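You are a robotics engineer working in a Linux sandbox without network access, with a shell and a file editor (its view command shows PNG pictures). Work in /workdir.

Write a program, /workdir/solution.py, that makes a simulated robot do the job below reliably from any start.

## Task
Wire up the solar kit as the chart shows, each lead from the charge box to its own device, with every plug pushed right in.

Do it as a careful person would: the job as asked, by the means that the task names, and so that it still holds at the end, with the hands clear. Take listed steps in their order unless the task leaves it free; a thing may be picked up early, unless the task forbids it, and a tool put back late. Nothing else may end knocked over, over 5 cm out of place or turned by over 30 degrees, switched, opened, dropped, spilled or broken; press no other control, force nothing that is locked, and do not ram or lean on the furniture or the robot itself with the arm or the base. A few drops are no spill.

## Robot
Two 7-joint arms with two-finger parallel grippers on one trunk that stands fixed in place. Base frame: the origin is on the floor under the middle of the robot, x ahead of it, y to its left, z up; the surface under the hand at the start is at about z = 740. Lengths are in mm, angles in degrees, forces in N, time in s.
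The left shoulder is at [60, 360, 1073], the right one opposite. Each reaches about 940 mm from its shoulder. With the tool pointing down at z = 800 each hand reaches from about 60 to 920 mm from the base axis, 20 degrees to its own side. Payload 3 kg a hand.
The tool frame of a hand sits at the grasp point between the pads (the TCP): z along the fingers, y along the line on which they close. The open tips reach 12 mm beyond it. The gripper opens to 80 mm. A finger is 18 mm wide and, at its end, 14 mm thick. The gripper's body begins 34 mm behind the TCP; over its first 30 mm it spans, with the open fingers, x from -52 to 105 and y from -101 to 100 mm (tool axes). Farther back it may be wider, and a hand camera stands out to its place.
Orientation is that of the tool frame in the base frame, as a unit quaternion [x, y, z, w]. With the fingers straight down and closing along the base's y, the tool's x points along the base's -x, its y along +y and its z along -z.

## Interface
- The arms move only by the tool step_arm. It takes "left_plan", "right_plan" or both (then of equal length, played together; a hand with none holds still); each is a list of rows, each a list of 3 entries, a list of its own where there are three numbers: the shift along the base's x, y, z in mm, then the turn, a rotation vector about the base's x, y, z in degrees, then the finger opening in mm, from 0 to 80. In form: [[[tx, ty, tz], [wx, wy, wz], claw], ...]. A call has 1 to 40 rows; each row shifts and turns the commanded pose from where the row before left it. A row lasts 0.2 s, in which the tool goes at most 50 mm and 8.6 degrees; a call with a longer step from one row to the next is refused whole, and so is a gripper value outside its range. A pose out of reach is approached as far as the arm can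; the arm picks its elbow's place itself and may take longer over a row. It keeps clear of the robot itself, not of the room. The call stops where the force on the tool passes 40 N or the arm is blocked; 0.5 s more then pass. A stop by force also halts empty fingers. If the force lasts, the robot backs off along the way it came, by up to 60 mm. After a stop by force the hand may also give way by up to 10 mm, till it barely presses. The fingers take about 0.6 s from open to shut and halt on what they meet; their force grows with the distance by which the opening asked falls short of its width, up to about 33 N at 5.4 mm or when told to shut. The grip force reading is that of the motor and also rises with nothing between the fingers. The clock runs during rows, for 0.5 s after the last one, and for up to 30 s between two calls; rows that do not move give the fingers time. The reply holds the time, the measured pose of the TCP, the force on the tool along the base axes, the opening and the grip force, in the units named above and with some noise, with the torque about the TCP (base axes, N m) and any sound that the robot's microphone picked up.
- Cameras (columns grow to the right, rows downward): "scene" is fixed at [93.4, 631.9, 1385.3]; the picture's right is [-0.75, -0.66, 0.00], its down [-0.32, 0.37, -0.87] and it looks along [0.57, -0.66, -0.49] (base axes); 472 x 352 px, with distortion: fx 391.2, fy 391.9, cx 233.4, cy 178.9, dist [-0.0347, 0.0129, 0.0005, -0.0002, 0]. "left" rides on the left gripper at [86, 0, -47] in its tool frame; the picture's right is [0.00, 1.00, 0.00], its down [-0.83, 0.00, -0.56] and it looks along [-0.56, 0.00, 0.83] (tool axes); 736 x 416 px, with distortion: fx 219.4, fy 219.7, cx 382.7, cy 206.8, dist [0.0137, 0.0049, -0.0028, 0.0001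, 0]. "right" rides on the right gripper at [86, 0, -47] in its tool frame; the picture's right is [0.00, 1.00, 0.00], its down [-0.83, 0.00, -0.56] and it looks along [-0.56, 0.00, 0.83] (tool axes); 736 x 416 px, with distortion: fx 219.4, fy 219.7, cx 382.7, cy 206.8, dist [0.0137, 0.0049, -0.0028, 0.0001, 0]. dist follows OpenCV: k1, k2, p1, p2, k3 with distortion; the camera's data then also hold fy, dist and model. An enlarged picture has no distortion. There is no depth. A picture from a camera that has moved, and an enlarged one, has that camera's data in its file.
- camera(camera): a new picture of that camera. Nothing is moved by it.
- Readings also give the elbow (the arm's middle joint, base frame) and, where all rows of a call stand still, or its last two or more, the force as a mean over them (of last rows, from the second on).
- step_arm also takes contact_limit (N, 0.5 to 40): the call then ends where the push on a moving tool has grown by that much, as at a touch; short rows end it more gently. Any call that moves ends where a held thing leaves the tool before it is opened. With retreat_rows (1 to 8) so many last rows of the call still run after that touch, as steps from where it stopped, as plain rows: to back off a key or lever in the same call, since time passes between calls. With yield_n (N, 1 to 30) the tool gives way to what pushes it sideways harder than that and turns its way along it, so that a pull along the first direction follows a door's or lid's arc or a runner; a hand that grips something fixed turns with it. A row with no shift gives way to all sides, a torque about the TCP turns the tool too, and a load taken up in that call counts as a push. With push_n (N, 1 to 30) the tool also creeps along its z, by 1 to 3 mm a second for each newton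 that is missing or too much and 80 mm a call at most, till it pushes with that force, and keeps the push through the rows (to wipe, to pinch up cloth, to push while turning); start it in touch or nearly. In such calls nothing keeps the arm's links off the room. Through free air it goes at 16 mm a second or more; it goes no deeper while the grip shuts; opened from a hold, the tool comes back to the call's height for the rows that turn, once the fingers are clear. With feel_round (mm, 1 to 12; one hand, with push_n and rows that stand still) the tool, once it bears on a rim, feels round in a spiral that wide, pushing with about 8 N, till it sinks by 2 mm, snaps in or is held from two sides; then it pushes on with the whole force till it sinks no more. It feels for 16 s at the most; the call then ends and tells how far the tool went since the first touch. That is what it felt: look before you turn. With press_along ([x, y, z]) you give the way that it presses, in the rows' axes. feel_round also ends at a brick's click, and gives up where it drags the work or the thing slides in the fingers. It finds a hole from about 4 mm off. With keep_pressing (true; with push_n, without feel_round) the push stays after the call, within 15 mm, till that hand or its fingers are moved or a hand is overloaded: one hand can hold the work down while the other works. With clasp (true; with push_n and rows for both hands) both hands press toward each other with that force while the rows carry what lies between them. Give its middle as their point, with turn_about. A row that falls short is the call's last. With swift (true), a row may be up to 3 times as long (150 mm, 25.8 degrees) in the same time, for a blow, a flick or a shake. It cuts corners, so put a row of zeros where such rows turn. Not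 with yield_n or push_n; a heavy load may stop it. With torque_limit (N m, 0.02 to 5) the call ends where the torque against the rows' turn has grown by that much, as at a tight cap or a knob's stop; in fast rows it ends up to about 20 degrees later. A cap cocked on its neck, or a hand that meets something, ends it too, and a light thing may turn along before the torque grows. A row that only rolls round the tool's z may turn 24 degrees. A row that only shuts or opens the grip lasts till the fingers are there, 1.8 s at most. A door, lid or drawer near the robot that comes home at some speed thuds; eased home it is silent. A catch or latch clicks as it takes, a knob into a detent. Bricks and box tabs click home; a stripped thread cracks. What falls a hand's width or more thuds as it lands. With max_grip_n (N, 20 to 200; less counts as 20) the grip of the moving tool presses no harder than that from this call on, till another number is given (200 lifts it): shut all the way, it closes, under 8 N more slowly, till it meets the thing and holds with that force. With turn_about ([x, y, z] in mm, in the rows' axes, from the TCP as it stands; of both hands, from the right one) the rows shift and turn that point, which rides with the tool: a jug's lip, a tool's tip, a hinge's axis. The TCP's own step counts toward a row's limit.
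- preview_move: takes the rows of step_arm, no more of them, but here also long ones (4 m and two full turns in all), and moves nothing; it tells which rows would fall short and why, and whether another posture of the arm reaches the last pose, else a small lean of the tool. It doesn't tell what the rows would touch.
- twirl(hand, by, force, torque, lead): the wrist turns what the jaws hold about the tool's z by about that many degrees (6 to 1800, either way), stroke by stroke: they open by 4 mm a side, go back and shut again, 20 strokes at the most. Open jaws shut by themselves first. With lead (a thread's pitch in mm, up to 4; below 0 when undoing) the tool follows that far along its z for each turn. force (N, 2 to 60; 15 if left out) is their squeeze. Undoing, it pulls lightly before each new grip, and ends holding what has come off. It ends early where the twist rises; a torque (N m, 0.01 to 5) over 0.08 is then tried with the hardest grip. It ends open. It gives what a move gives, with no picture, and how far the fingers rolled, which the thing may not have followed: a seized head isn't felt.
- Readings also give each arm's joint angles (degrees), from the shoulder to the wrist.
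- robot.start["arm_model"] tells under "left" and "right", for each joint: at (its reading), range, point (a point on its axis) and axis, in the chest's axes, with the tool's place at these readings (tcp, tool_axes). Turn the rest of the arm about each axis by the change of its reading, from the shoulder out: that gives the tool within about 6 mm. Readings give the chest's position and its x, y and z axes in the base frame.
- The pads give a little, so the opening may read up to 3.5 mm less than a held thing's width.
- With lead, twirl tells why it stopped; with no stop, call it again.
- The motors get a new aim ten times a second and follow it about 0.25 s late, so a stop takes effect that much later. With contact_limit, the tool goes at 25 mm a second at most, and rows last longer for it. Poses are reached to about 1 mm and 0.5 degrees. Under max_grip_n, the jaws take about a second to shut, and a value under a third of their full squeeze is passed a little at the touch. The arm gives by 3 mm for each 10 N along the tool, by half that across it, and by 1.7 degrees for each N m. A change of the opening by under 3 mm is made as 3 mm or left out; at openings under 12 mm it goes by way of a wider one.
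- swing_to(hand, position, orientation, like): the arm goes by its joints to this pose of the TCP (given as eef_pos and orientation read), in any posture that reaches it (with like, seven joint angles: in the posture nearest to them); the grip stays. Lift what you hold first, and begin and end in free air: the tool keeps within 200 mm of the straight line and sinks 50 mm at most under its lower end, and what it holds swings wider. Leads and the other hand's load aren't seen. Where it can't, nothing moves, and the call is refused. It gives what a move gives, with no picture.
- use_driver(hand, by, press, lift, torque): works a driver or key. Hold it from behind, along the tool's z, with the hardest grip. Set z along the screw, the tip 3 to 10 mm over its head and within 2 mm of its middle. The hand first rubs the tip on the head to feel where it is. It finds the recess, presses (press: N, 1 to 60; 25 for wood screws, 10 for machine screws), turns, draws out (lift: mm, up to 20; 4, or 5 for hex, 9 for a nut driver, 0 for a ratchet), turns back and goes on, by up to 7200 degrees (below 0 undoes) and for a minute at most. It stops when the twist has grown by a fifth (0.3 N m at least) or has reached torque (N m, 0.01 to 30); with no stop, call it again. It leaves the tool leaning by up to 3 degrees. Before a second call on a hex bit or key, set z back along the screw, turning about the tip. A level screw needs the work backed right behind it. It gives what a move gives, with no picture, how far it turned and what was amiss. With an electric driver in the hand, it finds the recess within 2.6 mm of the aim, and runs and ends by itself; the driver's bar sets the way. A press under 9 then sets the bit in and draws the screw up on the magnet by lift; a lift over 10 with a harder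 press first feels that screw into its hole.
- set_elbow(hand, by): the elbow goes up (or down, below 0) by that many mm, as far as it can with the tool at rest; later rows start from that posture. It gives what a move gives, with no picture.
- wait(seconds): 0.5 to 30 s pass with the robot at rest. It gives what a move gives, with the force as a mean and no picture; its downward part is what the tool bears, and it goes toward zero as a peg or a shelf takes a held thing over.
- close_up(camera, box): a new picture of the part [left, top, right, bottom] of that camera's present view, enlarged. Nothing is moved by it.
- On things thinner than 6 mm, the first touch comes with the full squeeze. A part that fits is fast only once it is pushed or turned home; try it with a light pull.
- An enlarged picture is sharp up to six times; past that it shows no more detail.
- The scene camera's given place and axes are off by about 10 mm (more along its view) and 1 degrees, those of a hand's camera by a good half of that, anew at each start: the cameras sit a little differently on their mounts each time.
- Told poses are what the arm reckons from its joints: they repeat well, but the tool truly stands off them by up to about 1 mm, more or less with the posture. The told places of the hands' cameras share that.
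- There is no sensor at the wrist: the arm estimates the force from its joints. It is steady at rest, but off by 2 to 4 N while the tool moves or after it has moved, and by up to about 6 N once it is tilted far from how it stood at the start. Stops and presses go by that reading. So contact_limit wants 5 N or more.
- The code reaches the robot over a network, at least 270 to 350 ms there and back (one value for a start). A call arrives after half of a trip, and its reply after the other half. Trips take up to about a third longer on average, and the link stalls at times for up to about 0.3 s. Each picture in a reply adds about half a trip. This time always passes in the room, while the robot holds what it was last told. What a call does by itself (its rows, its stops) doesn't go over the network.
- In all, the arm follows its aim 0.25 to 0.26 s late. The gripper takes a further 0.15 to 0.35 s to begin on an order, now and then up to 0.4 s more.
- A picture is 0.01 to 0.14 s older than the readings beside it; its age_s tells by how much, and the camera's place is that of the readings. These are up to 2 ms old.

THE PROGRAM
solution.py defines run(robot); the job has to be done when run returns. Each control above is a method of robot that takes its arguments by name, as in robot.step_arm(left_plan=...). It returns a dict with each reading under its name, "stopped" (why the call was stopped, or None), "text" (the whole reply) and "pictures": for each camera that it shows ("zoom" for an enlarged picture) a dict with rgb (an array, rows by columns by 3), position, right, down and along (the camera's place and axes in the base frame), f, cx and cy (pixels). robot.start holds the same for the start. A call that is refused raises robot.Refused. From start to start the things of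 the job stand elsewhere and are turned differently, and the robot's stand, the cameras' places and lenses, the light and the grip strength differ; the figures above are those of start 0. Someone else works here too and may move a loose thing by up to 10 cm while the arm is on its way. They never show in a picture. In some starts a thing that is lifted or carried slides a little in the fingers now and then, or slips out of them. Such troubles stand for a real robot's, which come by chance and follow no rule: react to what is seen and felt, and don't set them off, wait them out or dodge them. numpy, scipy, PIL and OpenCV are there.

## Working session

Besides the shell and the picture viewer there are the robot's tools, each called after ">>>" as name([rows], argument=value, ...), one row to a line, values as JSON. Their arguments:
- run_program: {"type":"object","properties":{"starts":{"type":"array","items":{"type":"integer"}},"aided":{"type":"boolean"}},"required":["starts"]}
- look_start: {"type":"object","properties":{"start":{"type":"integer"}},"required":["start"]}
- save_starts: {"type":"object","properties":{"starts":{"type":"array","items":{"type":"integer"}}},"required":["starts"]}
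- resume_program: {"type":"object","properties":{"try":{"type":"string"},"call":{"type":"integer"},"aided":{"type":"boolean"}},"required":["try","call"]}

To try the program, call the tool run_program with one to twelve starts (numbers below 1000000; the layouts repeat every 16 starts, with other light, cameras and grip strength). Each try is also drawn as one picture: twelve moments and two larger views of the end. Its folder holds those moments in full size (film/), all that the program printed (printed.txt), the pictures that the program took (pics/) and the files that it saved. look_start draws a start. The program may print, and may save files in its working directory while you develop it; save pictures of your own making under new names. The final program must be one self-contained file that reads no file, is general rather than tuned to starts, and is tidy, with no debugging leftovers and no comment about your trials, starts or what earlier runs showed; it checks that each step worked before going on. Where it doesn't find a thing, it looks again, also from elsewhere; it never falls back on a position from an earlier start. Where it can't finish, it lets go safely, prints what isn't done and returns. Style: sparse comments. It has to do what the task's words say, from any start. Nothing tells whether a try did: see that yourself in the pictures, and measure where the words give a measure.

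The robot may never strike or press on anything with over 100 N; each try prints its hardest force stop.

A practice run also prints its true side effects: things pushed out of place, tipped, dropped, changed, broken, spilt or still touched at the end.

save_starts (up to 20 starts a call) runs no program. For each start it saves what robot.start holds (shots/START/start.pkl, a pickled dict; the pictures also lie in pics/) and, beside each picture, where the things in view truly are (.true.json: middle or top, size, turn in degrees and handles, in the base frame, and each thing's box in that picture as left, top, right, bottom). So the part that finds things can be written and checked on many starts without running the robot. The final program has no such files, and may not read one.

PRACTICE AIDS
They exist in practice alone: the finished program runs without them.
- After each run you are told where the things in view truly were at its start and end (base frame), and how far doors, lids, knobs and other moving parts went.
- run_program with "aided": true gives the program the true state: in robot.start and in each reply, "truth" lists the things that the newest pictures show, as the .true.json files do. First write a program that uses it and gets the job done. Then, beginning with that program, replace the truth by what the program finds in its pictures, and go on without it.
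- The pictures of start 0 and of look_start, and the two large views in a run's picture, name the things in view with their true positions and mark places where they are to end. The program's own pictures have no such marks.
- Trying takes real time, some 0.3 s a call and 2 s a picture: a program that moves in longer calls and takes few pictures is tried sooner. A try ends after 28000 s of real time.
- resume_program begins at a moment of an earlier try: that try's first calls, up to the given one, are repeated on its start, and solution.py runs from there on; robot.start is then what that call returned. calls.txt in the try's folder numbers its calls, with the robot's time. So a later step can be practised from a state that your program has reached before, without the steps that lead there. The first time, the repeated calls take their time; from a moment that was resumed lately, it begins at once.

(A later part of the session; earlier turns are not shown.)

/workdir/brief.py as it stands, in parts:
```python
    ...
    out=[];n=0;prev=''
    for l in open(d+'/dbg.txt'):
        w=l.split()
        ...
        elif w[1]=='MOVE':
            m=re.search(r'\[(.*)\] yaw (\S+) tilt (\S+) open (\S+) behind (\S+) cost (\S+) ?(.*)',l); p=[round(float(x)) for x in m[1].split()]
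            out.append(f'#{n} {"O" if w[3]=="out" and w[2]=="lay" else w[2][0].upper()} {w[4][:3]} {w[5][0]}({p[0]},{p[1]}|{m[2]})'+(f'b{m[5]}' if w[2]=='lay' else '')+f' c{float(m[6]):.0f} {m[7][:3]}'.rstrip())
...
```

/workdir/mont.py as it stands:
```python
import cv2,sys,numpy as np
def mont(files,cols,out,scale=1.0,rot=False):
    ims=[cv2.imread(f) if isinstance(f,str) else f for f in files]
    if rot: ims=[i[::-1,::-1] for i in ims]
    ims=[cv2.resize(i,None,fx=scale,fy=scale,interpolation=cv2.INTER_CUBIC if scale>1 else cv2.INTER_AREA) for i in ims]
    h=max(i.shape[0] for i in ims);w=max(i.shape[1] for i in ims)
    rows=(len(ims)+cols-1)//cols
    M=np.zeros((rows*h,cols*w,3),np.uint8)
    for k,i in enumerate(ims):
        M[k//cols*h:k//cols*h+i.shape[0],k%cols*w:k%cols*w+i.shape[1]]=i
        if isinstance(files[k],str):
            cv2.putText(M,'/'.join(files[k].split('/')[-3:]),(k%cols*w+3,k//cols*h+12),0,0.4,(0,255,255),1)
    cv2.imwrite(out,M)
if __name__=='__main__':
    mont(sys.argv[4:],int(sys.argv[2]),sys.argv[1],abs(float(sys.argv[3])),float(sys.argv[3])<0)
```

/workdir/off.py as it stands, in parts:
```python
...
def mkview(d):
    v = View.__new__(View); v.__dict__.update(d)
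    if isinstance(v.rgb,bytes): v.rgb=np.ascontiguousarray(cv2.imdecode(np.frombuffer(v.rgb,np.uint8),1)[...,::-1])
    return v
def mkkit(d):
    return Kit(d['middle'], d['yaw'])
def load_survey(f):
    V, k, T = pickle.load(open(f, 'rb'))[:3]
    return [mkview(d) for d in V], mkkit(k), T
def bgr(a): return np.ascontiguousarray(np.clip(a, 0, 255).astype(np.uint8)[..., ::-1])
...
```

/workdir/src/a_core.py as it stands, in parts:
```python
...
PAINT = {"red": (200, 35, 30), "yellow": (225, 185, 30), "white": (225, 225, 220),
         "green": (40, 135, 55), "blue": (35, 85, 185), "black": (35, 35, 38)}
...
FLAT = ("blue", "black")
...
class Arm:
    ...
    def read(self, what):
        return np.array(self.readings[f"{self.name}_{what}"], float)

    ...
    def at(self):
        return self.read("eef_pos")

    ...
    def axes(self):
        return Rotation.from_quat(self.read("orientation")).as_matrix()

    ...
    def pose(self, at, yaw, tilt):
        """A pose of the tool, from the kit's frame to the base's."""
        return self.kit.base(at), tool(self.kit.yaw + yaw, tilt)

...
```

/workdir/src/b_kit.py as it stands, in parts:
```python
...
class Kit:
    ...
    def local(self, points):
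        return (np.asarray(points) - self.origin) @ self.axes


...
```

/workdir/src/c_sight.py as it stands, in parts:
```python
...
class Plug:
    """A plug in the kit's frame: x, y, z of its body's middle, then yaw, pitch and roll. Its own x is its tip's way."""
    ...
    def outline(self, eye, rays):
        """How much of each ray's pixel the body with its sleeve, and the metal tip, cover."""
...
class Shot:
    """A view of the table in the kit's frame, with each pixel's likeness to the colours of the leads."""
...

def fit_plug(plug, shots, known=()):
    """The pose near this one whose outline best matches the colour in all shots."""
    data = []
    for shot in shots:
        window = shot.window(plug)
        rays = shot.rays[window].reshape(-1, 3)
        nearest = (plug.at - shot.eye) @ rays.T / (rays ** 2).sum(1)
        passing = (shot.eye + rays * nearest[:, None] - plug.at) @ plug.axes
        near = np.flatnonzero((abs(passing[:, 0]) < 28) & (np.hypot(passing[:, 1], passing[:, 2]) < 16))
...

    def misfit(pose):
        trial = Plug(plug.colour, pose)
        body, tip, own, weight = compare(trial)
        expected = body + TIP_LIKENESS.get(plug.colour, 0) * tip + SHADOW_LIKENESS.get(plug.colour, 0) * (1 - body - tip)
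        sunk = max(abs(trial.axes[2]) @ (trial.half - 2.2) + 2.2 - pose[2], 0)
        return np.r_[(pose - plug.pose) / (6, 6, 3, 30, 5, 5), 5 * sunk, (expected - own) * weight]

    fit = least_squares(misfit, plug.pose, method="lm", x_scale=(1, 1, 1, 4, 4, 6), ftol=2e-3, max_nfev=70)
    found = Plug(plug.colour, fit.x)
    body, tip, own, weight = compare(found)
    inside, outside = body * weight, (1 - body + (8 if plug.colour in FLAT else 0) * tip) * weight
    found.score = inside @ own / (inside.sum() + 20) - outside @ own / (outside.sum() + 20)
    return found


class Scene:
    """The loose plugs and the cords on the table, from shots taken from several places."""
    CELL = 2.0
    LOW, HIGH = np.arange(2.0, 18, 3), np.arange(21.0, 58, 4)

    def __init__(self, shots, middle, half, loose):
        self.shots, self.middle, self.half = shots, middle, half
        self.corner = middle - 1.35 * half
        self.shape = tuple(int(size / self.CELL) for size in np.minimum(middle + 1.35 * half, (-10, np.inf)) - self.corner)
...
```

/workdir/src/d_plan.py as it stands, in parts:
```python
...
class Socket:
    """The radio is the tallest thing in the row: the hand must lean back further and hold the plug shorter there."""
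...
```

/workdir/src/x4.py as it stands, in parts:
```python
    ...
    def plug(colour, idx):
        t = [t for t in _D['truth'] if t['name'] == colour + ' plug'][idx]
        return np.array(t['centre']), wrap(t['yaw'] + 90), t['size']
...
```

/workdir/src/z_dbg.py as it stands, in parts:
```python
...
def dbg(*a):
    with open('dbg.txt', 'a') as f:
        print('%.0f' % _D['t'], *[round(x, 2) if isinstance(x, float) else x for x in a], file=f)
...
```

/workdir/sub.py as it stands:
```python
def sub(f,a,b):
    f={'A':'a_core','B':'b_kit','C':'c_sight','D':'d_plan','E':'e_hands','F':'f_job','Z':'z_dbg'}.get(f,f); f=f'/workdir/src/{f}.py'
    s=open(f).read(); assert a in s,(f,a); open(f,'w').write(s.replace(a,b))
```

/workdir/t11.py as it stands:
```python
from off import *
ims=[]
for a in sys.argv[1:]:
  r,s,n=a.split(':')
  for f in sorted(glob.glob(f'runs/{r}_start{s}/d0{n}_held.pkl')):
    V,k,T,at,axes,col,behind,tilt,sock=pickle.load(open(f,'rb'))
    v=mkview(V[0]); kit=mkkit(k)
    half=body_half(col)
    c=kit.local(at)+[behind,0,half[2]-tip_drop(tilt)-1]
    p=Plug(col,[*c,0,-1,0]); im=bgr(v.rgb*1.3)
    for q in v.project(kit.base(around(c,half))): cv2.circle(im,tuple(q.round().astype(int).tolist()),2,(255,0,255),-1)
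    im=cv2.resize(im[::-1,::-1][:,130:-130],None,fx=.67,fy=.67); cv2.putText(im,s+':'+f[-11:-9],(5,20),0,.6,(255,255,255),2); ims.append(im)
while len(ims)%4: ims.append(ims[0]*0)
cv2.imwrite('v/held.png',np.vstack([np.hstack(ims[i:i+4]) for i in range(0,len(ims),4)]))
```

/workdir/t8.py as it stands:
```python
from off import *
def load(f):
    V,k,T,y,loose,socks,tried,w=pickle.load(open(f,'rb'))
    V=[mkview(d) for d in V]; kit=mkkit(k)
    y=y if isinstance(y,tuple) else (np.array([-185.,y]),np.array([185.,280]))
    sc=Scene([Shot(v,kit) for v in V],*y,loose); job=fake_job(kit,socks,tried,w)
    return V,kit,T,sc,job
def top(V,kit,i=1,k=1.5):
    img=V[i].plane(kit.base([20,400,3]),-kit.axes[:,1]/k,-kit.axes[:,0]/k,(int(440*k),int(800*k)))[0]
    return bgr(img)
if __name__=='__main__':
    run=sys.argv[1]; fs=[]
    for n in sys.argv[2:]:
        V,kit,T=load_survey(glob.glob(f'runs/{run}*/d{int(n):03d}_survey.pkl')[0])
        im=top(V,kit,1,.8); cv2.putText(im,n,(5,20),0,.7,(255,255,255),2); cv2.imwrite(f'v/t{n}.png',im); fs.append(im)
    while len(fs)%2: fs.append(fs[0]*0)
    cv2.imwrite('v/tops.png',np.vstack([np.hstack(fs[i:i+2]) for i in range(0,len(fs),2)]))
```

```bash
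cd /workdir
cat > t18.py <<'E'
# table of the plugs that were taken for plugging in: fit against truth, and outcome
from t8 import *
import re
def cases(pat):
    out=[]
    for d in sorted(glob.glob(f'runs/{pat}')):
        n=None;cur=None
        for l in open(d+'/dbg.txt'):
            w=l.split()
            if len(w)<2: continue
            if w[1]=='SCENE': n=int(w[2]); cur=None
            elif w[1]=='MOVE':
                if cur: out.pop()
                cur=None
                if w[2]=='plug':
                    p=np.array(re.search(r'\[(.*)\]',l)[1].split(),float)
                    cur=dict(f=f'{d}/d{n:03d}_survey.pkl',colour=w[4],at=p,res='',name=d[5:].replace('_start',':')+f':{n}:{w[4]}'); out.append(cur)
            elif cur and w[1]=='seated': cur['res']+='OK'+w[2]
            elif cur and w[1]=='not': cur['res']+='n'
            elif cur and w[1]=='TROUBLE': cur['res']+='!'
    return out
if __name__=='__main__':
    C=cases(sys.argv[1]); print(len(C))
    for c in C:
        V,kit,T,sc,job=load(c['f'])
        p=min([p for p in sc.plugs if p.colour==c['colour']],key=lambda p:np.linalg.norm(p.at-c['at']))
        t=[t for t in T or [] if t['name']==p.colour+' plug' and np.linalg.norm(kit.local(t['centre'])-p.at)<20]
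        c['pose']=p.pose; c['true']=(kit.local(t[0]['centre']),t[0]['tilt'],t[0]['yaw']) if t else None
    pickle.dump(C,open('cases.pkl','wb'))
    print(T[0].keys(), [t for t in T if 'plug' in t['name']][0])
E
time python3 t18.py '015_start*'
python3 - <<'E'
import pickle,numpy as np
np.set_printoptions(precision=1,suppress=True,linewidth=200)
C=pickle.load(open('/workdir/cases.pkl','rb'))
for c in C:
    t=c['true']
    if c['res']!='OK0' or (t and abs(90-t[1])>4) or abs(c['pose'][4])>4:
        print(c['name'].ljust(18),c['pose'].round(1),'true z %.1f tilt %.0f'%(t[0][2],90-t[1]) if t else '',c['res'])
E
```

```text
84
dict_keys(['name', 'centre', 'corners', 'top_z']) {'name': 'yellow plug', 'centre': [705.0, 80.0, 792.0], 'size': [14.0, 14.0, 50.0], 'yaw': -90.0, 'tilt': 89, 'foot_top_z': [785.0, 800.0]}
015:0:26:red       [-271.6   80.5    8.6  270.6    6.1    3.2] true z 9.2 tilt 8 OK0
015:0:28:white     [-330.8  626.2    8.1   95.6    4.8   -0.9] true z 9.2 tilt 7 OK0
015:0:30:white     [-352.8  100.4    8.5  300.6    0.    24.8] true z 7.2 tilt 0 nOK4
015:11:23:red      [-271.    79.8    8.8  271.6    7.1    3.4] true z 9.0 tilt 9 nOK4
015:11:30:white    [-205.6  421.3    9.   100.7    6.    -1. ] true z 9.0 tilt 6 OK0
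015:11:44:black    [-223.4 -567.8    5.9  265.9   -0.1    0. ] true z 7.4 tilt 5 OK0
015:11:48:blue     [-288.1  -71.3    7.1   78.3    4.8    1.1]  nnn
015:11:50:blue     [-264.3  -61.3    7.4  104.1    6.    -1. ]  nnn!
015:11:54:blue     [-202.7  -32.2    7.6   91.3    7.6   -0. ]  nnn
015:11:56:blue     [-229.6  -26.6    7.4  114.     6.4   -0.3]  nnn
015:11:58:blue     [-191.2  -22.5    7.3   89.4    5.7    0.7]  nnn
015:13:23:white    [-268.    30.3    8.7  228.6   -3.4   -1. ] true z 8.4 tilt -5 OK0
015:14:24:red      [-272.    82.2    9.   259.5    7.9    0.5] true z 9.2 tilt 10 OK0
015:14:28:white    [-369.4   77.6    9.1  233.9   -6.     1. ] true z 8.2 tilt -5 OK0
015:14:46:black    [-230.9 -534.9    6.2  277.8   -0.9   -0.1] true z 8.9 tilt 7 OK0
015:14:48:green    [-329.3 -627.3    8.1  274.2    3.9    1.3] true z 9.9 tilt 7 OK0
015:14:52:blue     [-424.4 -617.7    5.9  274.7   -0.1   -0. ]  nOK4
015:14:54:blue     [-422.1  -99.3    8.   118.8    5.7    2.6]  OK0
015:15:22:white    [-230.6  632.6    9.    87.4    6.9   -0.3] true z 9.4 tilt 7 OK0
015:15:49:red      [-358.5   80.7    8.4  272.1    5.7    2.7] true z 9.4 tilt 7 OK0
015:3:22:white     [-231.5  633.2    9.4   86.9    8.7   -0.7] true z 9.8 tilt 7 OK0
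015:3:28:red       [-360.6   83.4    8.2  261.8    4.9    1.8] true z 9.8 tilt 7 OK0
015:3:33:yellow    [-430.9   98.7    8.9  240.2    4.6   -2.1] true z 9.8 tilt 7 OK0
015:4:22:red       [-270.6   80.2    8.1  264.9    4.6    1.4] true z 9.4 tilt 7 OK0
015:4:24:white     [-341.7  615.4    8.    84.3    4.4   -1.6] true z 7.4 tilt 0 OK0
015:4:31:blue      [-283.9  -60.3    8.1  103.9    9.2   -0.7]  OK0
015:5:40:red       [-360.4   83.     9.3  256.9    6.4   -0.1] true z 10.6 tilt 9 OK0
015:6:19:white     [-230.5  634.     8.2   86.3    5.8   -0.4] true z 9.2 tilt 7 OK0
015:6:25:red       [-359.1   79.9    8.   271.8    3.6    2.7] true z 8.2 tilt 5 OK0
015:7:23:red       [-271.5   80.4    9.5  264.6    5.5    2.1] true z 9.7 tilt 8 OK0
015:7:40:blue      [-359.5  -74.7    6.6   96.     1.7   -2. ]  nOK4
015:8:20:white     [-230.4  632.9    8.8   87.1    6.3   -5.9] true z 10.4 tilt 6 nOK4
015:8:22:white     [-262.2   96.9    8.6  272.8   -6.2    3.9] true z 8.4 tilt 0 OK0
015:8:26:blue      [-276.3  -76.6    7.8   91.     7.1   -2.1]  OK0
015:8:28:yellow    [-329.6  635.7    8.    89.7    3.3   -1.7] true z 10.4 tilt 6 OK0
015:8:34:red       [-435.3   84.6    9.4  258.3    4.2    0.3] true z 9.4 tilt 6 OK0
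015:8:41:black     [-310.2 -525.2    6.6  253.7    2.3    0.4] true z 9.7 tilt 13 nnn!
015:8:43:black     [ -97.1 -313.2    8.4   -2.6    6.5    0.1] true z 10.7 tilt 17 nOK4
015:8:45:green     [-429.8 -633.2    8.1  270.7    4.6   -0.3] true z 9.7 tilt 8 !
015:8:47:green     [-411.6 -634.8    7.8  297.9    2.1   -4.8] true z 9.7 tilt 8 OK0
015:9:34:white     [-225.2  614.3    8.6   85.     5.1   -2.6] true z 8.6 tilt 4 OK0
015:9:36:white     [-274.2   86.2   10.4  268.7    4.6    1.4] true z 10.6 tilt 10 nOK4
015:9:51:yellow    [-330.6  107.4    9.6  233.4    9.6    0.1] true z 11.6 tilt 15 OK0
real	1m20.732s
user	1m21.433s
sys	0m0.746s
```

```bash
cd /workdir && awk '/SCENE 48/,/SCENE 50/' runs/015_start11/dbg.txt | sed 's/ q \[[^]]*\]//' | cut -c1-230 | head -48; grep -h -A1 "seated" runs/01[345]*/dbg.txt | grep -B1 "true plug" | grep "true" | awk '{print $(NF-2)}' | sort -n | uniq -c | tr '\n' ';'
```

```text
1162 SCENE 48 at -287,-62 found 2 of 5 cpu 52 yel(-424 76 7|-86)?0.67/0.03 blu(-288 -71 7|78)
1162 MOVE plug in blue right [-289.7  -79.1   16. ] yaw 78 tilt 27 open 27 behind 8 cost 0.6 charge box
1169   mv r [-291.   -80.   114.9] y78 t17.8 w 26.8 F [-1  0 -1] 
1171   mv r [-289.7  -79.3   39.8] y78 t27.5 w 26.8 F [-2  0 -1] 
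1173   mv r [-289.2  -79.2   16.6] y78 t27.5 w 26.8 F [-1  0  0] 
1175   mv r [-289.2  -79.1   16.6] y78 t27.2 w 17.4 F [-1  0 -1] 
1178   mv r [-289.3  -79.2  120.1] y78 t27.5 w 17.4 F [ 0 -1 -2] 
1185   mv r [-145.7  -58.9  110.9] y0 t18.2 w 17.4 F [-1 -1 -1] 
1188   mv r [-50.6 -60.2  60.8] y-0 t28.7 w 17.4 F [ 0  0 -1] 
1190   mv r [-37.5 -59.8  61.6] y0 t29.1 w 17.4 F [-1  0 -2] 
1192   mv r [-34.3 -59.9  61.8] y-0 t29.1 w 17.4 F [ 0  0 -1] stopped in row 4 (right hand): TOUCH
1192 depth -1.05
1194   mv r [-30.4 -59.8  61.7] y-0 t28.7 w 17.4 F [-24  -5   2] 
1194 not seated [2.8 0.2 0.2]
1195   mv r [-30.5 -59.8  61.7] y-0 t28.8 w 17.2 F [ 1 -1 -4] 
1197   mv r [-31.  -59.8  61.5] y-0 t29.2 w 17.2 F [-3 -2 -2] stopped in row 2 (right hand): TOUCH
1197 depth 2.25
1205   mv r [-30.  -59.7  63.7] y0 t26.6 w 17.4 F [-1  0 -3] the right tool went since the first touch: [0.9, -0.1, 2.1] stopped in row 10 (right hand): it sank and bears again, or is held from two sides
1207   mv r [-29.8 -59.5  63.9] y0 t26.1 w 17.4 F [-24  -6   4] 
1207 not seated [3.4 0.5 2.4]
1209   mv r [-30.  -59.5  63.6] y0 t26.8 w 17.4 F [ 5  1 -3] 
1210   mv r [-30.7 -59.6  63.2] y0 t27.4 w 17.4 F [-1  0 -3] stopped in row 2 (right hand): TOUCH
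1210 depth 2.55
1228   mv r [-30.6 -60.3  63.1] y1 t27.5 w 17.4 F [-9  6  2] the right tool went since the first touch: [0.2, -0.8, -0.2]
1230   mv r [-30.5 -60.4  63.3] y1 t27.1 w 17.4 F [-27   2   5] 
1230 not seated [ 2.7 -0.4  1.8]
1232   mv r [-30.6 -60.5  62.8] y1 t28.0 w 17.4 F [ 2  8 -1] 
1234   mv r [-78.3 -64.7  84.1] y-1 t28.4 w 17.4 F [ 1 -1 -2] 
1234 place [-266.5  -59.3  105. ]
1242   mv r [-248.2 -129.7   62. ] y105 t18.5 w 17.4 F [-1  0 -1] 
1247   mv r [-264.1  -67.4   17. ] y105 t27.0 w 17.4 F [-1 -1  0] 
1248   mv r [-264.1  -67.5   17. ] y105 t27.0 w 26.3 F [ 0 -1  0] 
1251   mv r [-264.4  -67.7  170.2] y105 t26.8 w 26.3 F [ 0 -1 -1] 
1254   mv r [-201.3 -152.6  181.7] y-0 t-23.9 w 79.6 F [0 0 2] 
1256   mv r [-201.5 -152.3  181.6] y-0 t-23.9 w 79.6 F [0 0 1] right hand out of reach, approached as far as the arm can: row 1
1258   mv r [-261.    38.2  188.5] y0 t-11.1 w 79.6 F [0 0 1] 
1260   mv r [-261.1   38.2  188.6] y0 t-11.3 w 79.6 F [-1  0  0] right hand out of reach, approached as far as the arm can: row 1
1263   mv r [-339.6  -92.7  196.5] y-0 t-0.3 w 79.6 F [-2 -1  0] 
1263 SCENE 50 at -264,-67 found 1 of 5 cpu 53 blu(-264 -61 7|104)
      2 -180.0;      1 -179.0;      1 -176.0;      1 -95.0;      1 -89.0;      1 -81.0;      1 -54.0;      1 -2.0;      7 -1.0;    118 0.0;      8 1.0;      2 2.0;      1 83.0;
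```

```bash
cd /workdir && python3 - <<'E'
import glob,re
for d in sorted(glob.glob('runs/01[345]*')):
    out=[];col=None
    L=open(d+'/dbg.txt').read().split('\n')
    for i,l in enumerate(L):
        w=l.split()
        if len(w)<2: continue
        if w[1]=='MOVE': col=w[4] if w[2]=='plug' else None
        if col=='black' and w[1] in('seated','not') and 'true' in L[i+1]:
            m=L[i+1].split(); out.append(f'{w[0]}s {w[1]} yaw{m[-3]} t{m[-1]}')
        elif col and col!='black' and w[1]=='seated' and 'true' in L[i+1] and abs(float(L[i+1].split()[-3]))>10: out.append(col+L[i+1].split()[-3])
    print(d[5:],out)
E
awk '/SCENE 41/,/SCENE 45/' runs/015_start8/dbg.txt | sed 's/ q \[[^]]*\]//' | cut -c1-200 | sed -n '9,34p;48,70p'
```

```text
013_start0 ['586s seated yaw-1.0 t91', '663s seated yaw0.0 t88', 'green-95.0']
014_start0 ['273s seated yaw0.0 t90', '335s seated yaw0.0 t93']
014_start1 ['819s not yaw0.0 t93', '832s seated yaw0.0 t93', '1037s seated yaw0.0 t88', 'green-180.0']
014_start10 ['785s seated yaw0.0 t93', '848s seated yaw0.0 t91']
014_start15 ['356s seated yaw-1.0 t88', '522s seated yaw-180.0 t91']
014_start2 ['1040s seated yaw1.0 t91', '1192s seated yaw0.0 t89']
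014_start6 ['949s seated yaw0.0 t90', '1049s seated yaw0.0 t90']
014_start7 []
014_start8 ['606s seated yaw0.0 t88', '656s seated yaw0.0 t89']
015_start0 []
015_start11 ['946s seated yaw0.0 t91', '1100s seated yaw0.0 t87']
015_start13 ['white-81.0']
015_start14 ['white-54.0', '1127s seated yaw0.0 t91', '1285s seated yaw0.0 t87']
015_start15 ['962s seated yaw0.0 t91', '1157s seated yaw0.0 t90']
015_start3 []
015_start4 ['white-89.0']
015_start5 ['white-179.0']
015_start6 []
015_start7 ['green83.0', 'white-176.0']
015_start8 ['975s seated yaw0.0 t91', '1080s not yaw0.0 t78', '1095s not yaw-1.0 t76', '1117s not yaw2.0 t76', '1168s not yaw0.0 t80', '1200s seated yaw0.0 t86']
015_start9 []
1073   mv r [ -54.8 -305.4   61.4] y-0 t31.8 w 17.2 F [-1 -1  1] 
1075   mv r [ -39.6 -304.9   61.3] y-0 t31.8 w 17.2 F [-2 -1  1] 
1077   mv r [ -36.3 -305.    61.4] y-0 t31.9 w 17.2 F [-2  0  1] stopped in row 5 (right hand): TOUCH
1077 depth -0.27
1077     true plug-socket [-24.3  -0.6   3.3] in hand [12.  -0.8 -5.7] yaw -1.0 tilt 78
1080   mv r [ -36.2 -305.2   61.5] y0 t31.6 w 17.2 F [-24  -2   7] 
1080 not seated [-0.2 -0.  -0.1]
1080     true plug-socket [-24.3  -0.6   3.3] in hand [11.9 -0.6 -5.8] yaw 0.0 tilt 78
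1081   mv r [ -35.2 -305.3   62.2] y0 t32.3 w 17.2 F [ 2 -2  3] 
1082   mv r [ -41.2 -304.6   60.8] y0 t32.0 w 17.2 F [0 0 2] 
1084   mv r [ -37.1 -305.8   61.9] y0 t31.7 w 17.2 F [0 0 2] 
1084 depth -1.07
1084     true plug-socket [-25.3  -1.6   4.3] in hand [11.8 -1.  -5.2] yaw 0.0 tilt 80
1092   mv r [ -33.4 -305.6   65. ] y-0 t28.8 w 17.2 F [-1 -1  1] the right tool went since the first touch: [1.4, -0.2, 2.2] stopped in row 10 (right hand): it sank and bears again, or is held from tw
1092     true plug-socket [-21.3  -1.6   6.3] in hand [12.1 -1.2 -6.3] yaw -1.0 tilt 76
1095   mv r [ -33.2 -305.7   65.2] y-0 t28.2 w 17.2 F [-24   0   7] 
1095 not seated [ 2.8 -0.5  3.6]
1095     true plug-socket [-21.3  -1.6   6.3] in hand [11.9 -1.1 -6.5] yaw -1.0 tilt 76
1096   mv r [ -33.3 -305.8   64.7] y-0 t29.1 w 17.2 F [1 0 0] 
1097   mv r [ -34.  -305.4   64.1] y-0 t29.8 w 17.2 F [-1  0  0] stopped in row 2 (right hand): TOUCH
1097 depth 2.03
1097     true plug-socket [-22.3  -1.6   5.3] in hand [11.7 -1.4 -6.4] yaw 0.0 tilt 77
1115   mv r [ -33.4 -307.5   64.6] y2 t29.4 w 17.2 F [-7 14 -2] the right tool went since the first touch: [0.6, -2.1, 0.7]
1115     true plug-socket [-22.3  -2.6   5.3] in hand [11.1 -0.3 -6.9] yaw 2.0 tilt 76
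1117   mv r [ -33.3 -307.7   64.8] y2 t29.2 w 17.2 F [-23  12   3] 
1117 not seated [ 2.7 -2.5  3.2]
1146   mv r [-145.2 -313.   114.9] y-2 t18.1 w 27.2 F [-2 -1  1] 
1148   mv r [-108.8 -312.8   43.5] y-3 t24.4 w 27.2 F [ 0 -2  3] 
1151   mv r [-107.4 -312.7   19. ] y-2 t24.4 w 27.2 F [ 0 -1  2] 
1152   mv r [-107.4 -312.7   18.9] y-2 t24.4 w 17.2 F [ 0 -2  2] 
1155   mv r [-108.4 -312.6  120.5] y-3 t24.5 w 17.2 F [ 0 -1  1] 
1158   mv r [-145.  -305.7  110.2] y-0 t18.5 w 17.2 F [1 0 2] 
1161   mv r [ -54.6 -305.2   61.2] y0 t31.6 w 17.2 F [-2 -1  2] 
1163   mv r [ -41.1 -304.4   60.8] y-0 t32.2 w 17.2 F [-2 -1  2] 
1166   mv r [ -35.1 -304.6   61. ] y0 t32.0 w 17.2 F [-2 -1  3] stopped in row 7 (right hand): TOUCH
1166 depth 1.95
1166     true plug-socket [-24.3  -0.6   2.3] in hand [10.8 -1.2 -6.3] yaw 0.0 tilt 81
1168   mv r [ -35.  -304.9   61. ] y0 t31.3 w 17.2 F [-23  -2   7] 
1168 not seated [ 2.1  0.3 -0.2]
1168     true plug-socket [-24.3  -0.6   2.3] in hand [10.7 -0.9 -6.3] yaw 0.0 tilt 80
1169   mv r [ -35.2 -305.6   61.9] y0 t32.3 w 17.2 F [0 0 5] 
1171   mv r [ -42.  -304.6   60.3] y0 t31.7 w 17.2 F [0 0 3] 
1172   mv r [ -38.1 -305.5   61. ] y0 t32.0 w 17.2 F [-2 -1  2] 
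1172 depth -1.05
1172     true plug-socket [-27.3  -1.6   2.3] in hand [10.8 -1.3 -6.3] yaw 0.0 tilt 83
1190   mv r [ -31.1 -305.6   61.1] y0 t31.5 w 17.2 F [-13   1   2] the right tool went since the first touch: [3.0, -0.2, -0.3]
1190     true plug-socket [-20.3  -1.6   2.3] in hand [10.8 -1.2 -6.4] yaw 0.0 tilt 84
1192   mv r [ -31.  -305.5   61.2] y-0 t31.2 w 17.2 F [-26   1   6] 
1197   mv r [ -26.6 -305.8   60.2] y-0 t30.8 w 17.2 F [-30   2   2] heard: snap
```

```bash
cd /workdir
cp -r src old/src_015
cat > t19.py <<'E'
from t8 import *
import re
C=[c for c in pickle.load(open('cases.pkl','rb')) if c['true'] or 'n' in c['res']]
src=open('src/c_sight.py').read()
fp=src[src.index('def fit_plug'):src.index('class Scene')]
def variant(*subs):
    s=fp
    for a,b in subs:
        assert a in s,a
        s=s.replace(a,b)
    g=dict(G); exec(s,g); return g['fit_plug']
P=('(6, 6, 3, 30, 5, 5)','(6, 6, 6, 30, 14, 5)')
L=[('sunk = max(abs(trial.axes[2]) @ (trial.half - 2.2) + 2.2 - pose[2], 0)','gap = pose[2] - abs(trial.axes[2]) @ (trial.half - 2.2) - 2.2')]
Vs={'old':variant(),'weak':variant(P),
 'contact':variant(P,*L,('5 * sunk','5 * min(gap,0) + 1.5*np.tanh(gap)')),
 'tight':variant(P,*L,('5 * sunk','5 * min(gap,0) + 1.5*np.tanh(gap)'),('ftol=2e-3, max_nfev=70','ftol=1e-4, max_nfev=200'),('[:900]','[:2500]'))}
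R=[]
for c in C:
    V,kit,T=load_survey(c['f']); shots=[Shot(v,kit) for v in V]
    g=Plug(c['colour'],[*c['pose'][:4],0,0])
    R.append((c,{k:f(g,shots).pose for k,f in Vs.items()}))
pickle.dump(R,open('t19.pkl','wb'))
for col in PAINT:
    for k in Vs:
        rr=[(r[k][4],90-c['true'][1],r[k][2]-c['true'][0][2]) for c,r in R if c['colour']==col and c['true']]
        if rr:
            a=np.array(rr); e=a[:,0]-a[:,1]; print(col,k,len(a),'pitch err mean %.1f sd %.1f max %.1f | z %.1f sd %.1f'%(e.mean(),e.std(),abs(e).max(),a[:,2].mean(),a[:,2].std()))
for c,r in R:
    if c['colour'] in FLAT: print(c['name'],c['true'] and 90-c['true'][1],[(round(p[2],1),round(p[4])) for p in map(np.ndarray.tolist,r.values())],c['res'])
E
time python3 t19.py
```

```text
red old 22 pitch err mean -1.2 sd 1.2 max 3.2 | z -0.6 sd 0.4
red weak 22 pitch err mean -0.7 sd 0.8 max 2.3 | z -0.6 sd 0.4
red contact 22 pitch err mean -0.6 sd 0.8 max 2.3 | z -0.6 sd 0.4
red tight 22 pitch err mean -0.5 sd 0.7 max 2.3 | z -0.6 sd 0.4
yellow old 6 pitch err mean -1.8 sd 2.4 max 6.8 | z -1.3 sd 0.5
yellow weak 6 pitch err mean -0.7 sd 1.1 max 3.0 | z -1.3 sd 0.5
yellow contact 6 pitch err mean -0.4 sd 1.1 max 2.8 | z -1.3 sd 0.5
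yellow tight 6 pitch err mean -0.0 sd 0.9 max 1.6 | z -1.3 sd 0.3
white old 24 pitch err mean -0.5 sd 1.9 max 4.4 | z -0.1 sd 0.7
white weak 24 pitch err mean -0.2 sd 2.6 max 5.6 | z -0.0 sd 0.7
white contact 24 pitch err mean -0.2 sd 2.7 max 5.3 | z -0.1 sd 0.6
white tight 24 pitch err mean 0.4 sd 3.1 max 8.8 | z 0.1 sd 0.7
green old 7 pitch err mean -1.5 sd 2.0 max 5.7 | z -1.3 sd 0.4
green weak 7 pitch err mean -1.3 sd 2.0 max 5.5 | z -1.3 sd 0.4
green contact 7 pitch err mean -1.3 sd 2.0 max 5.6 | z -1.3 sd 0.4
green tight 7 pitch err mean -1.3 sd 1.7 max 5.0 | z -1.3 sd 0.3
black old 9 pitch err mean -4.2 sd 4.8 max 12.5 | z -1.6 sd 1.1
black weak 9 pitch err mean -4.0 sd 4.6 max 12.4 | z -1.6 sd 1.1
black contact 9 pitch err mean -3.9 sd 4.6 max 12.4 | z -1.6 sd 1.1
black tight 9 pitch err mean -3.9 sd 4.6 max 13.0 | z -1.6 sd 1.0
015:11:36:black 0 [(5.9, 0), (5.9, 0), (5.9, 0), (5.9, 0)] OK0
015:11:44:black 5 [(5.9, 0), (5.9, 0), (5.9, 0), (5.9, 0)] OK0
015:11:48:blue None [(7.1, 5), (7.1, 5), (7.2, 6), (7.1, 5)] nnn
015:11:50:blue None [(7.6, 7), (7.9, 9), (7.9, 9), (7.8, 8)] nnn!
015:11:54:blue None [(7.5, 7), (7.8, 9), (7.8, 8), (7.7, 8)] nnn
015:11:56:blue None [(7.4, 6), (7.6, 8), (7.7, 8), (7.6, 8)] nnn
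015:11:58:blue None [(7.4, 6), (7.5, 7), (7.5, 7), (7.5, 7)] nnn
015:14:38:black 0 [(5.8, 0), (5.9, 0), (5.9, 0), (5.8, 0)] OK0
015:14:46:black 7 [(6.1, -1), (6.2, -1), (6.2, -1), (6.3, -2)] OK0
015:14:52:blue None [(5.9, 0), (5.9, 0), (5.9, 0), (5.9, 0)] nOK4
015:15:35:black 0 [(6.0, 0), (6.0, -1), (6.0, 0), (6.0, 0)] OK0
015:15:45:black 0 [(6.0, -1), (6.0, -1), (5.9, 0), (6.0, -1)] OK0
015:7:40:blue None [(6.5, 1), (6.5, 2), (6.5, 2), (6.6, 2)] nOK4
015:8:36:black 0 [(5.9, 0), (5.9, 0), (6.0, 0), (5.9, 0)] OK0
015:8:41:black 13 [(6.2, 1), (6.2, 1), (6.2, 1), (6.0, 0)] nnn!
015:8:43:black 17 [(7.8, 6), (7.9, 7), (7.7, 8), (8.1, 9)] nOK4
real	0m16.539s
user	0m16.545s
sys	0m0.192s
```

```bash
cd /workdir && python3 t11.py 015:11:49 015:11:51 015:14:53 015:4:32 015:8:42 015:8:44 015:14:47 015:15:36
```

```text
(no output)
```

View /workdir/v/held.png

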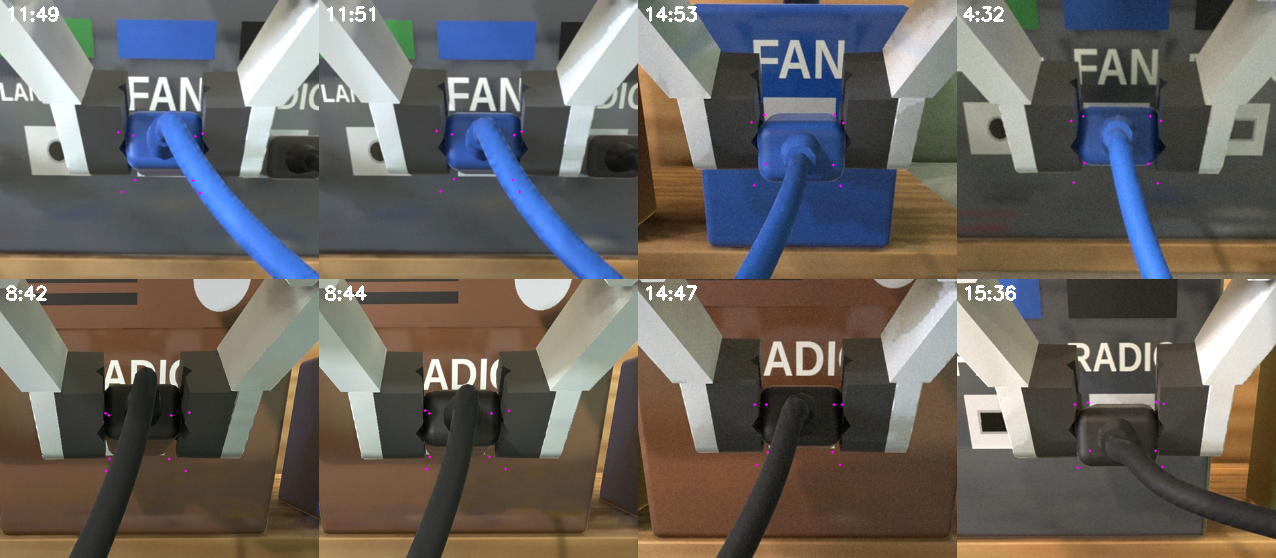

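```bash
cd /workdir && for s in 0 3 4 5 6 7 8 9 11 13 14 15; do echo -n "$s: "; grep -m1 calib runs/015_start$s/dbg.txt | sed 's/.*\] \[/[/' ; done | tr '\n' ' '; echo; grep -h -B3 "robot's body" runs/015_start{3,5}/dbg.txt | grep -v SCENE | cut -c1-250 | head -24; echo; grep -h -B3 -A3 "seated 0" runs/015_start15/dbg.txt | sed 's/ q \[[^]]*\]//' | cut -c1-150 | sed -n '1,8p;57,72p'; awk '/SCENE 45/,/SCENE 47/' runs/015_start8/dbg.txt | cut -c1-250 | head -14
```

```text
0: [769.6  71.8 791.9] 0.06 0.1 3: [719.8 -29.6 790.6] 0.18 0.24 4: [770.9  19.  791.5] 0.07 0.14 5: [770.2 -80.9 791.5] -0.11 0.34 6: [770.   18.6 790.6] -0.17 0.21 7: [769.5  70.9 790.6] 0.08 0.11 8: [719.9 -28.1 791.3] 0.08 0.14 9: [720.3  20.4 790.9] -0.09 0.11 11: [771.   20.7 791.6] -0.04 0.3 13: [771.2 -80.7 791.3] -0.04 0.13 14: [ 769.7 -130.7  791.1] 0.06 0.12 15: [770.4 -78.7 791.3] 0.09 0.12 
742   mv l [-446.7  565.6  180.3] y-0 t2.1 w 79.9 F [ 2 -1 -2] q [  5 -56 -61 174 -58  57  -2] left hand out of reach, approached as far as the arm can: row 1
742 MOVE plug in yellow left [-429.1  610.7   15.8] yaw 88 tilt 28 open 23 behind 8 cost 0.4 panel
742 left hand would fall short: row 2, 3, 4, 5, 6, 7 (row 2: the arm would meet the robot's body; short by 37.0 mm and 41.0 degrees; another posture of the arm reaches the last pose)
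742 MOVE plug in yellow left [-429.1  610.7   15.8] yaw 88 tilt 28 open 19 behind 8 cost 1.0 panel
742 left hand would fall short: row 2, 3, 4, 5, 6, 7 (row 2: the arm would meet the robot's body; short by 37.0 mm and 41.0 degrees; another posture of the arm reaches the last pose)
--
1220   mv l [-455.5  565.6  187.4] y-0 t-1.6 w 80.0 F [-2  1  0] q [ -4 -36 -29 173 -26  43  -8] left hand out of reach, approached as far as the arm can: row 1
1220 MOVE plug in yellow left [-458.8  607.5   15.8] yaw 85 tilt 28 open 23 behind 8 cost 4.8 panel
1220 left hand would fall short: row 2, 3, 4, 5, 6, 7 (row 2: the arm would meet the robot's body; short by 15.0 mm and 15.0 degrees; another posture of the arm reaches the last pose)
1220 MOVE plug in yellow left [-458.8  607.5   15.8] yaw 85 tilt 28 open 19 behind 8 cost 5.4 panel
1220 left hand would fall short: row 2, 3, 4, 5, 6, 7 (row 2: the arm would meet the robot's body; short by 15.0 mm and 15.0 degrees; another posture of the arm reaches the last pose)

560     true plug-socket [-25.5  -0.2   0.8] in hand [ 7.6 -0.4 -8. ] yaw 0.0 tilt 91
563   mv l [-24.1 199.8  60.3] y-0 t28.8 w 13.1 F [-14   2   7] heard: snap
565   mv l [-24.2 199.9  60.2] y-0 t28.8 w 22.0 F [ 0 -1  2] 
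565 seated 0 [9.7 0.  0.9]
565     true plug-socket [-15.5  -0.2   0.8] in hand [ 8.7 -0.2 -7.8] yaw 0.0 tilt 90
567   mv l [-139.7  200.   168.4] y-0 t29.2 w 22.0 F [ 2 -2  1] 
570   mv l [-209.9  143.1  167.3] y-0 t-28.9 w 80.0 F [-2  1  2] 
--
1364 depth 3.32
1366   mv r [-23.6 -60.   61.4] y0 t28.7 w 17.1 F [-25  -4   2] heard: snap
1368   mv r [-23.5 -60.3  60.6] y-0 t28.8 w 26.0 F [-2  0 -1] 
1368 seated 0 [ 9.6 -0.3 -0.8]
1370   mv r [-138.2  -59.3  170.2] y0 t29.2 w 26.0 F [ 0  0 -2] 
1373   mv r [-62.4 -62.3 186.8] y-0 t-26.6 w 79.6 F [-3  0  0] 
1374   mv r [-61.7 -61.7 186.6] y-0 t-26.5 w 79.6 F [-4 -1 -1] right hand out of reach, approached as far as the arm can: row 1
1212 SCENE 45 at -385,-540 found 1 of 2 cpu 43 gre(-430 -633 8|-90)
1212 MOVE plug in green right [-429.7 -624.7   16.1] yaw -90 tilt 27 open 23 behind 8 cost 0.0 lantern
1218   mv r [-429.5 -624.3  114.7] y-90 t17.9 w 23.2 F [ 1 -2  2] q [-86  -1  27 162 -67  10  97] 
1221   mv r [-429.9 -624.2   40.3] y-90 t27.6 w 23.2 F [ 1 -2  2] q [-141   64   71  160 -126   70  119] 
1223   mv r [-429.8 -625.3   16.3] y-90 t27.4 w 23.2 F [ 1 -1  2] q [-139   68   67  158 -130   72  118] 
1225   mv r [-429.8 -625.4   16.4] y-90 t27.4 w 13.2 F [ 1 -1  2] q [-139   68   67  158 -130   72  118] 
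1228   mv r [-429.8 -625.6  114. ] y-90 t27.1 w 13.2 F [1 0 2] q [-155   98   82  166 -127  100   98] right hand out of reach, approached as far as the arm can: row 9 (row 9: the arm would meet the robot's body; short by 6.0 mm and 0.0 degrees)
1228 TROUBLE the right hand was held up on its way
1230   mv r [-429.8 -625.4  113.6] y-90 t27.2 w 13.2 F [1 0 2] q [-155   98   82  166 -127  100   98] 
1234   mv r [-430.2 -625.4   19.2] y-90 t27.2 w 13.2 F [ 1 -2  2] q [-146   81   67  160 -136   82  110] 
1236   mv r [-430.2 -625.5   19.3] y-90 t27.2 w 23.2 F [ 1 -2  2] q [-146   81   67  160 -136   82  110] 
1238   mv r [-432.4 -615.5   89.5] y-90 t27.2 w 23.2 F [ 1 -2 -2] q [-152   82   80  166 -124   86  107] right hand out of reach, approached as far as the arm can: row 4 (row 4: the arm would meet the robot's body; short by 9.0 mm and 0.0 degrees)
1241   mv r [-323.4 -629.7  169.2] y0 t-20.7 w 79.7 F [0 0 0] q [-117   73   92  128  -71  102   10] 
1244   mv r [-323.1 -629.7  169.3] y0 t-20.9 w 79.7 F [ 1 -2  0] q [-93  13  56 133 -26  60 -19] right hand out of reach, approached as far as the arm can: row 1
```

```bash
cd /workdir && python3 - <<'E'
import pickle,numpy as np
np.set_printoptions(precision=2,suppress=True,linewidth=200)
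s=pickle.load(open('shots/0/start.pkl','rb'))
for k,v in s['arm_model']['left'].items(): print(k,np.array(v).round(2).tolist())
E
grep -h "out of reach" runs/015*/dbg.txt | sed 's/.*approached as far as the arm can: //; s/row [0-9]*//g; s/short by.*//' | sort | uniq -c | sort -rn | head; grep -h "short" runs/015*/dbg.txt | grep -v " mv " | cut -c1-330 | sed 's/^[0-9]* //' | sed 's/[0-9.]* mm and [0-9.]* degrees//g' | sort | uniq -c | sort -rn | head -8
```

```text
at [11.18, -20.1, 8.29, 134.1, 3.11, 65.83, 17.73]
range [[-164.0, 164.0], [-99.0, 99.0], [-164.0, 164.0], [6.0, 174.0], [-164.0, 164.0], [-33.0, 179.0], [-209.0, 119.0]]
point [[60.0, 360.0, 0.0], [60.0, 360.0, 0.0], [-46.5, 381.1, 296.8], [26.4, 354.5, 324.8], [390.9, 233.5, 242.7], [390.9, 233.5, 242.7], [474.7, 206.8, 135.7]]
axis [[0.0, 0.0, -1.0], [0.19, 0.98, 0.0], [0.34, -0.07, -0.94], [0.32, 0.94, 0.05], [-0.87, 0.28, 0.41], [0.3, 0.95, 0.0], [0.0, 0.0, 1.0]]
    391 
      6  (: the arm would meet the robot's body; 
      4  (: joint 1 at its end (1 is at the shoulder); 
      2  (: the arm is stretched; 
      2  (: joint 2, 4 at its end (1 is at the shoulder); 
      8 left hand would fall short: row 13 (row 13: joint 2, 4 at its end (1 is at the shoulder); short by ; another posture of the arm reaches the last pose)
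      6 right hand would fall short: row 13, 14, 15 (row 13: joint 2, 4 at its end (1 is at the shoulder); short by ; another posture of the arm reaches the last pose)
      6 right hand would fall short: row 13 (row 13: joint 2, 4 at its end (1 is at the shoulder); short by ; another posture of the arm reaches the last pose)
      5 left hand would fall short: row 13, 14, 15, 16 (row 13: joint 2, 4 at its end (1 is at the shoulder); short by ; another posture of the arm reaches the last pose)
      4 left hand would fall short: row 4 (row 4: the arm would meet the robot's body; short by ; another posture of the arm reaches the last pose)
      4 left hand would fall short: row 2, 4 (row 2: the arm would meet the robot's body; short by ; another posture of the arm reaches the last pose)
      4 left hand would fall short: row 2, 3, 4, 5, 6, 7 (row 2: the arm would meet the robot's body; short by ; another posture of the arm reaches the last pose)
      2 right hand would fall short: row 2, 3, 4, 5, 6, 7 (row 2: the arm would meet the robot's body; short by ; another posture of the arm reaches the last pose)Traceback (most recent call last):
  File "<stdin>", line 4, in <module>
numpy._core._exceptions._UFuncOutputCastingError: Cannot cast ufunc 'multiply' output from dtype('float64') to dtype('bool') with casting rule 'same_kind'
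```

```bash
cd /workdir
cat > t20.py <<'E'
from off import *
ims=[]
for f in sorted(glob.glob(f'runs/{sys.argv[1]}/d*final.pkl')):
    V,k,T,S=pickle.load(open(f,'rb')); v=mkview(V[0]); ims.append(bgr(v.rgb)[::-1,::-1][60:330])
cv2.imwrite('v/final.png',np.vstack([np.hstack(ims[i:i+2]) for i in range(0,len(ims),2)]))
E
python3 t20.py 015_start8
```

```text
(no output)
```

View /workdir/v/final.png

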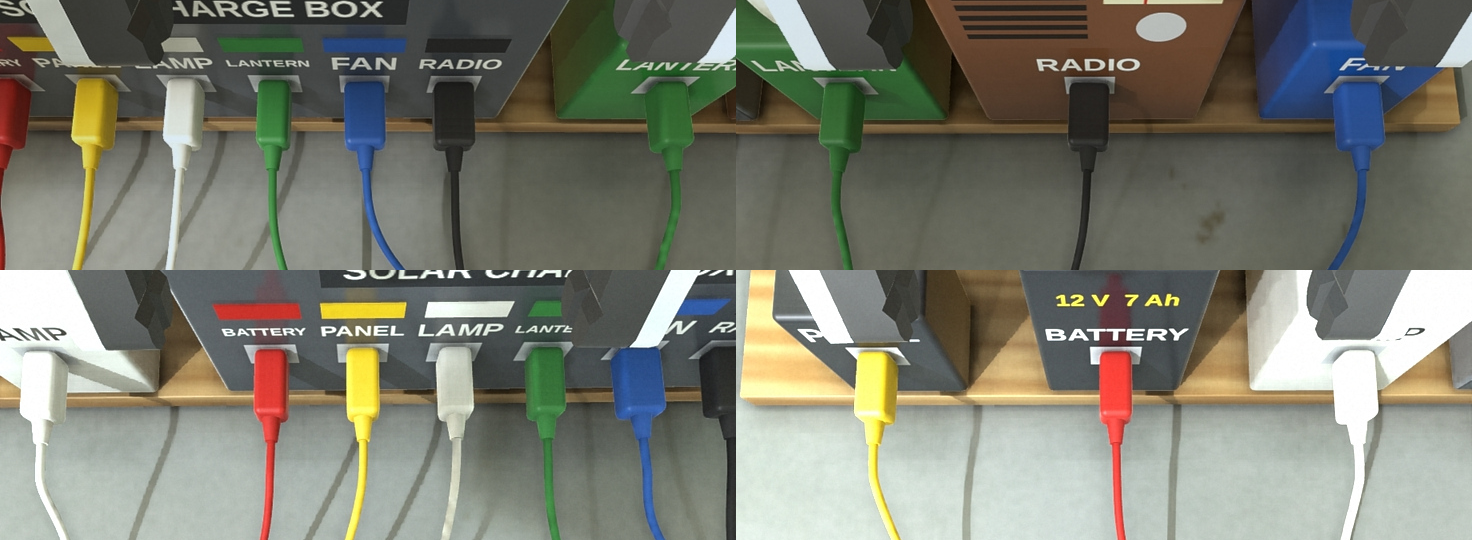

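```bash
cd /workdir && python3 - <<'E'
from sub import sub
sub('C','''class Scene:
''','''def gap_behind(plug, shot):
    """How far a plug stands back from this pose along x, or None if there is no plug."""
    window = shot.window(plug)
    on_table = shot.on_table[window]
    rays, own = shot.rays[window][on_table], shot.masks[plug.colour][window][on_table]
    scores = {}
    for gap in range(-3, 11):
        body = Plug(plug.colour, plug.pose - [gap, 0, 0, 0, 0, 0]).outline(shot.eye, rays)[0]
        contrast = body @ own / (body.sum() + 1) - (1 - body) @ own / ((1 - body).sum() + 1)
        scores[gap] = contrast * np.sqrt(body.sum()), contrast
    gap = max(scores, key=scores.get)
    dbg('NOTE gap', plug.colour, gap, scores[gap][1]) if gap > 2 or 0.15 < scores[gap][1] < 0.45 else None  #DBG
    plug.score = scores[gap][1]  #DBG
    return gap if scores[gap][1] > 0.3 else None


class Scene:
''')
E
cat > t21.py <<'E'
from off import *
R={}
for d in sorted(glob.glob(f'runs/{sys.argv[1]}')):
  for f in sorted(glob.glob(d+'/d*final.pkl')):
    V,k,T,S=pickle.load(open(f,'rb')); kit=mkkit(k); sh=Shot(mkview(V[0]),kit)
    for s in S:
        s=Socket(*s)
        if s.at[1]*sh.eye[1]>0 and (s.owner=='charge box')==(abs(sh.eye[1])<150):
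            g=gap_behind(s.plug,sh); R.setdefault((s.colour,s.filled),[]).append((round(float(s.plug.score),2),g,d[5:].replace('_start',':')+s.owner[:1]))
for k in sorted(R):
    a=sorted(R[k],key=lambda r:r[0]); print(k,len(a),a[:3] if k[1] else a[-2:], sorted({r[1] for r in a if r[1] is not None}))
E
python3 t21.py '01[345]*'
```

```text
('black', False) 17 [(0.0, None, '015:9r'), (0.03, None, '015:4c')] []
('black', True) 27 [(-0.19, None, '014:8r'), (-0.0, None, '014:0c'), (0.22, None, '014:2c')] [5, 9, 10]
('blue', False) 14 [(0.0, None, '015:9c'), (0.0, None, '015:9f')] []
('blue', True) 30 [(0.0, None, '013:0c'), (0.0, None, '013:0c'), (0.0, None, '013:0c')] [2, 3, 4, 5, 6, 9, 10]
('green', False) 22 [(0.0, None, '015:9c'), (0.0, None, '015:9l')] []
('green', True) 22 [(-0.3, None, '013:0l'), (0.37, 10, '013:0l'), (0.38, 10, '014:1l')] [3, 9, 10]
('red', False) 8 [(0.0, None, '015:13c'), (0.0, None, '015:9c')] []
('red', True) 36 [(0.0, None, '014:7b'), (0.0, None, '014:7c'), (0.38, 10, '014:1b')] [10]
('white', False) 6 [(0.0, None, '014:7c'), (0.0, None, '014:8l')] []
('white', True) 38 [(0.28, None, '014:6l'), (0.35, 10, '015:8c'), (0.36, 10, '014:1l')] [3, 8, 9, 10]
('yellow', False) 24 [(0.0, None, '015:7c'), (0.0, None, '015:7p')] []
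('yellow', True) 20 [(-0.05, None, '014:7c'), (0.29, None, '014:8p'), (0.29, None, '015:8p')] [6, 9, 10]
```

```bash
cd /workdir && cat > t22.py <<'E'
from off import *
ims=[]
for f in sorted(glob.glob(f'runs/{sys.argv[1]}/d*final.pkl')):
    V,k,T,S=pickle.load(open(f,'rb')); kit=mkkit(k); sh=Shot(mkview(V[0]),kit); print(sh.eye)
    for s in S:
        s=Socket(*s)
        if s.at[1]*sh.eye[1]>0 and (s.owner=='charge box')==(abs(sh.eye[1])<150):
            w=sh.window(s.plug); m=sh.masks[s.colour][w]; o=s.plug.outline(sh.eye,sh.rays[w].reshape(-1,3))[0].reshape(m.shape)
            a=bgr(sh.view.rgb[w]); b=bgr(np.dstack([m,o,sh.on_table[w]*.5])*255)
            ims.append(cv2.resize(np.vstack([b,a])[::-1,::-1],(110,220)))
cv2.imwrite('v/final.png',np.hstack(ims))
E
python3 t22.py 015_start8
```

```text
[-109.16  -60.37  270.28]
[-109.57 -310.3   269.28]
[-115.53   62.77  270.01]
[-109.82  310.36  270.04]
```

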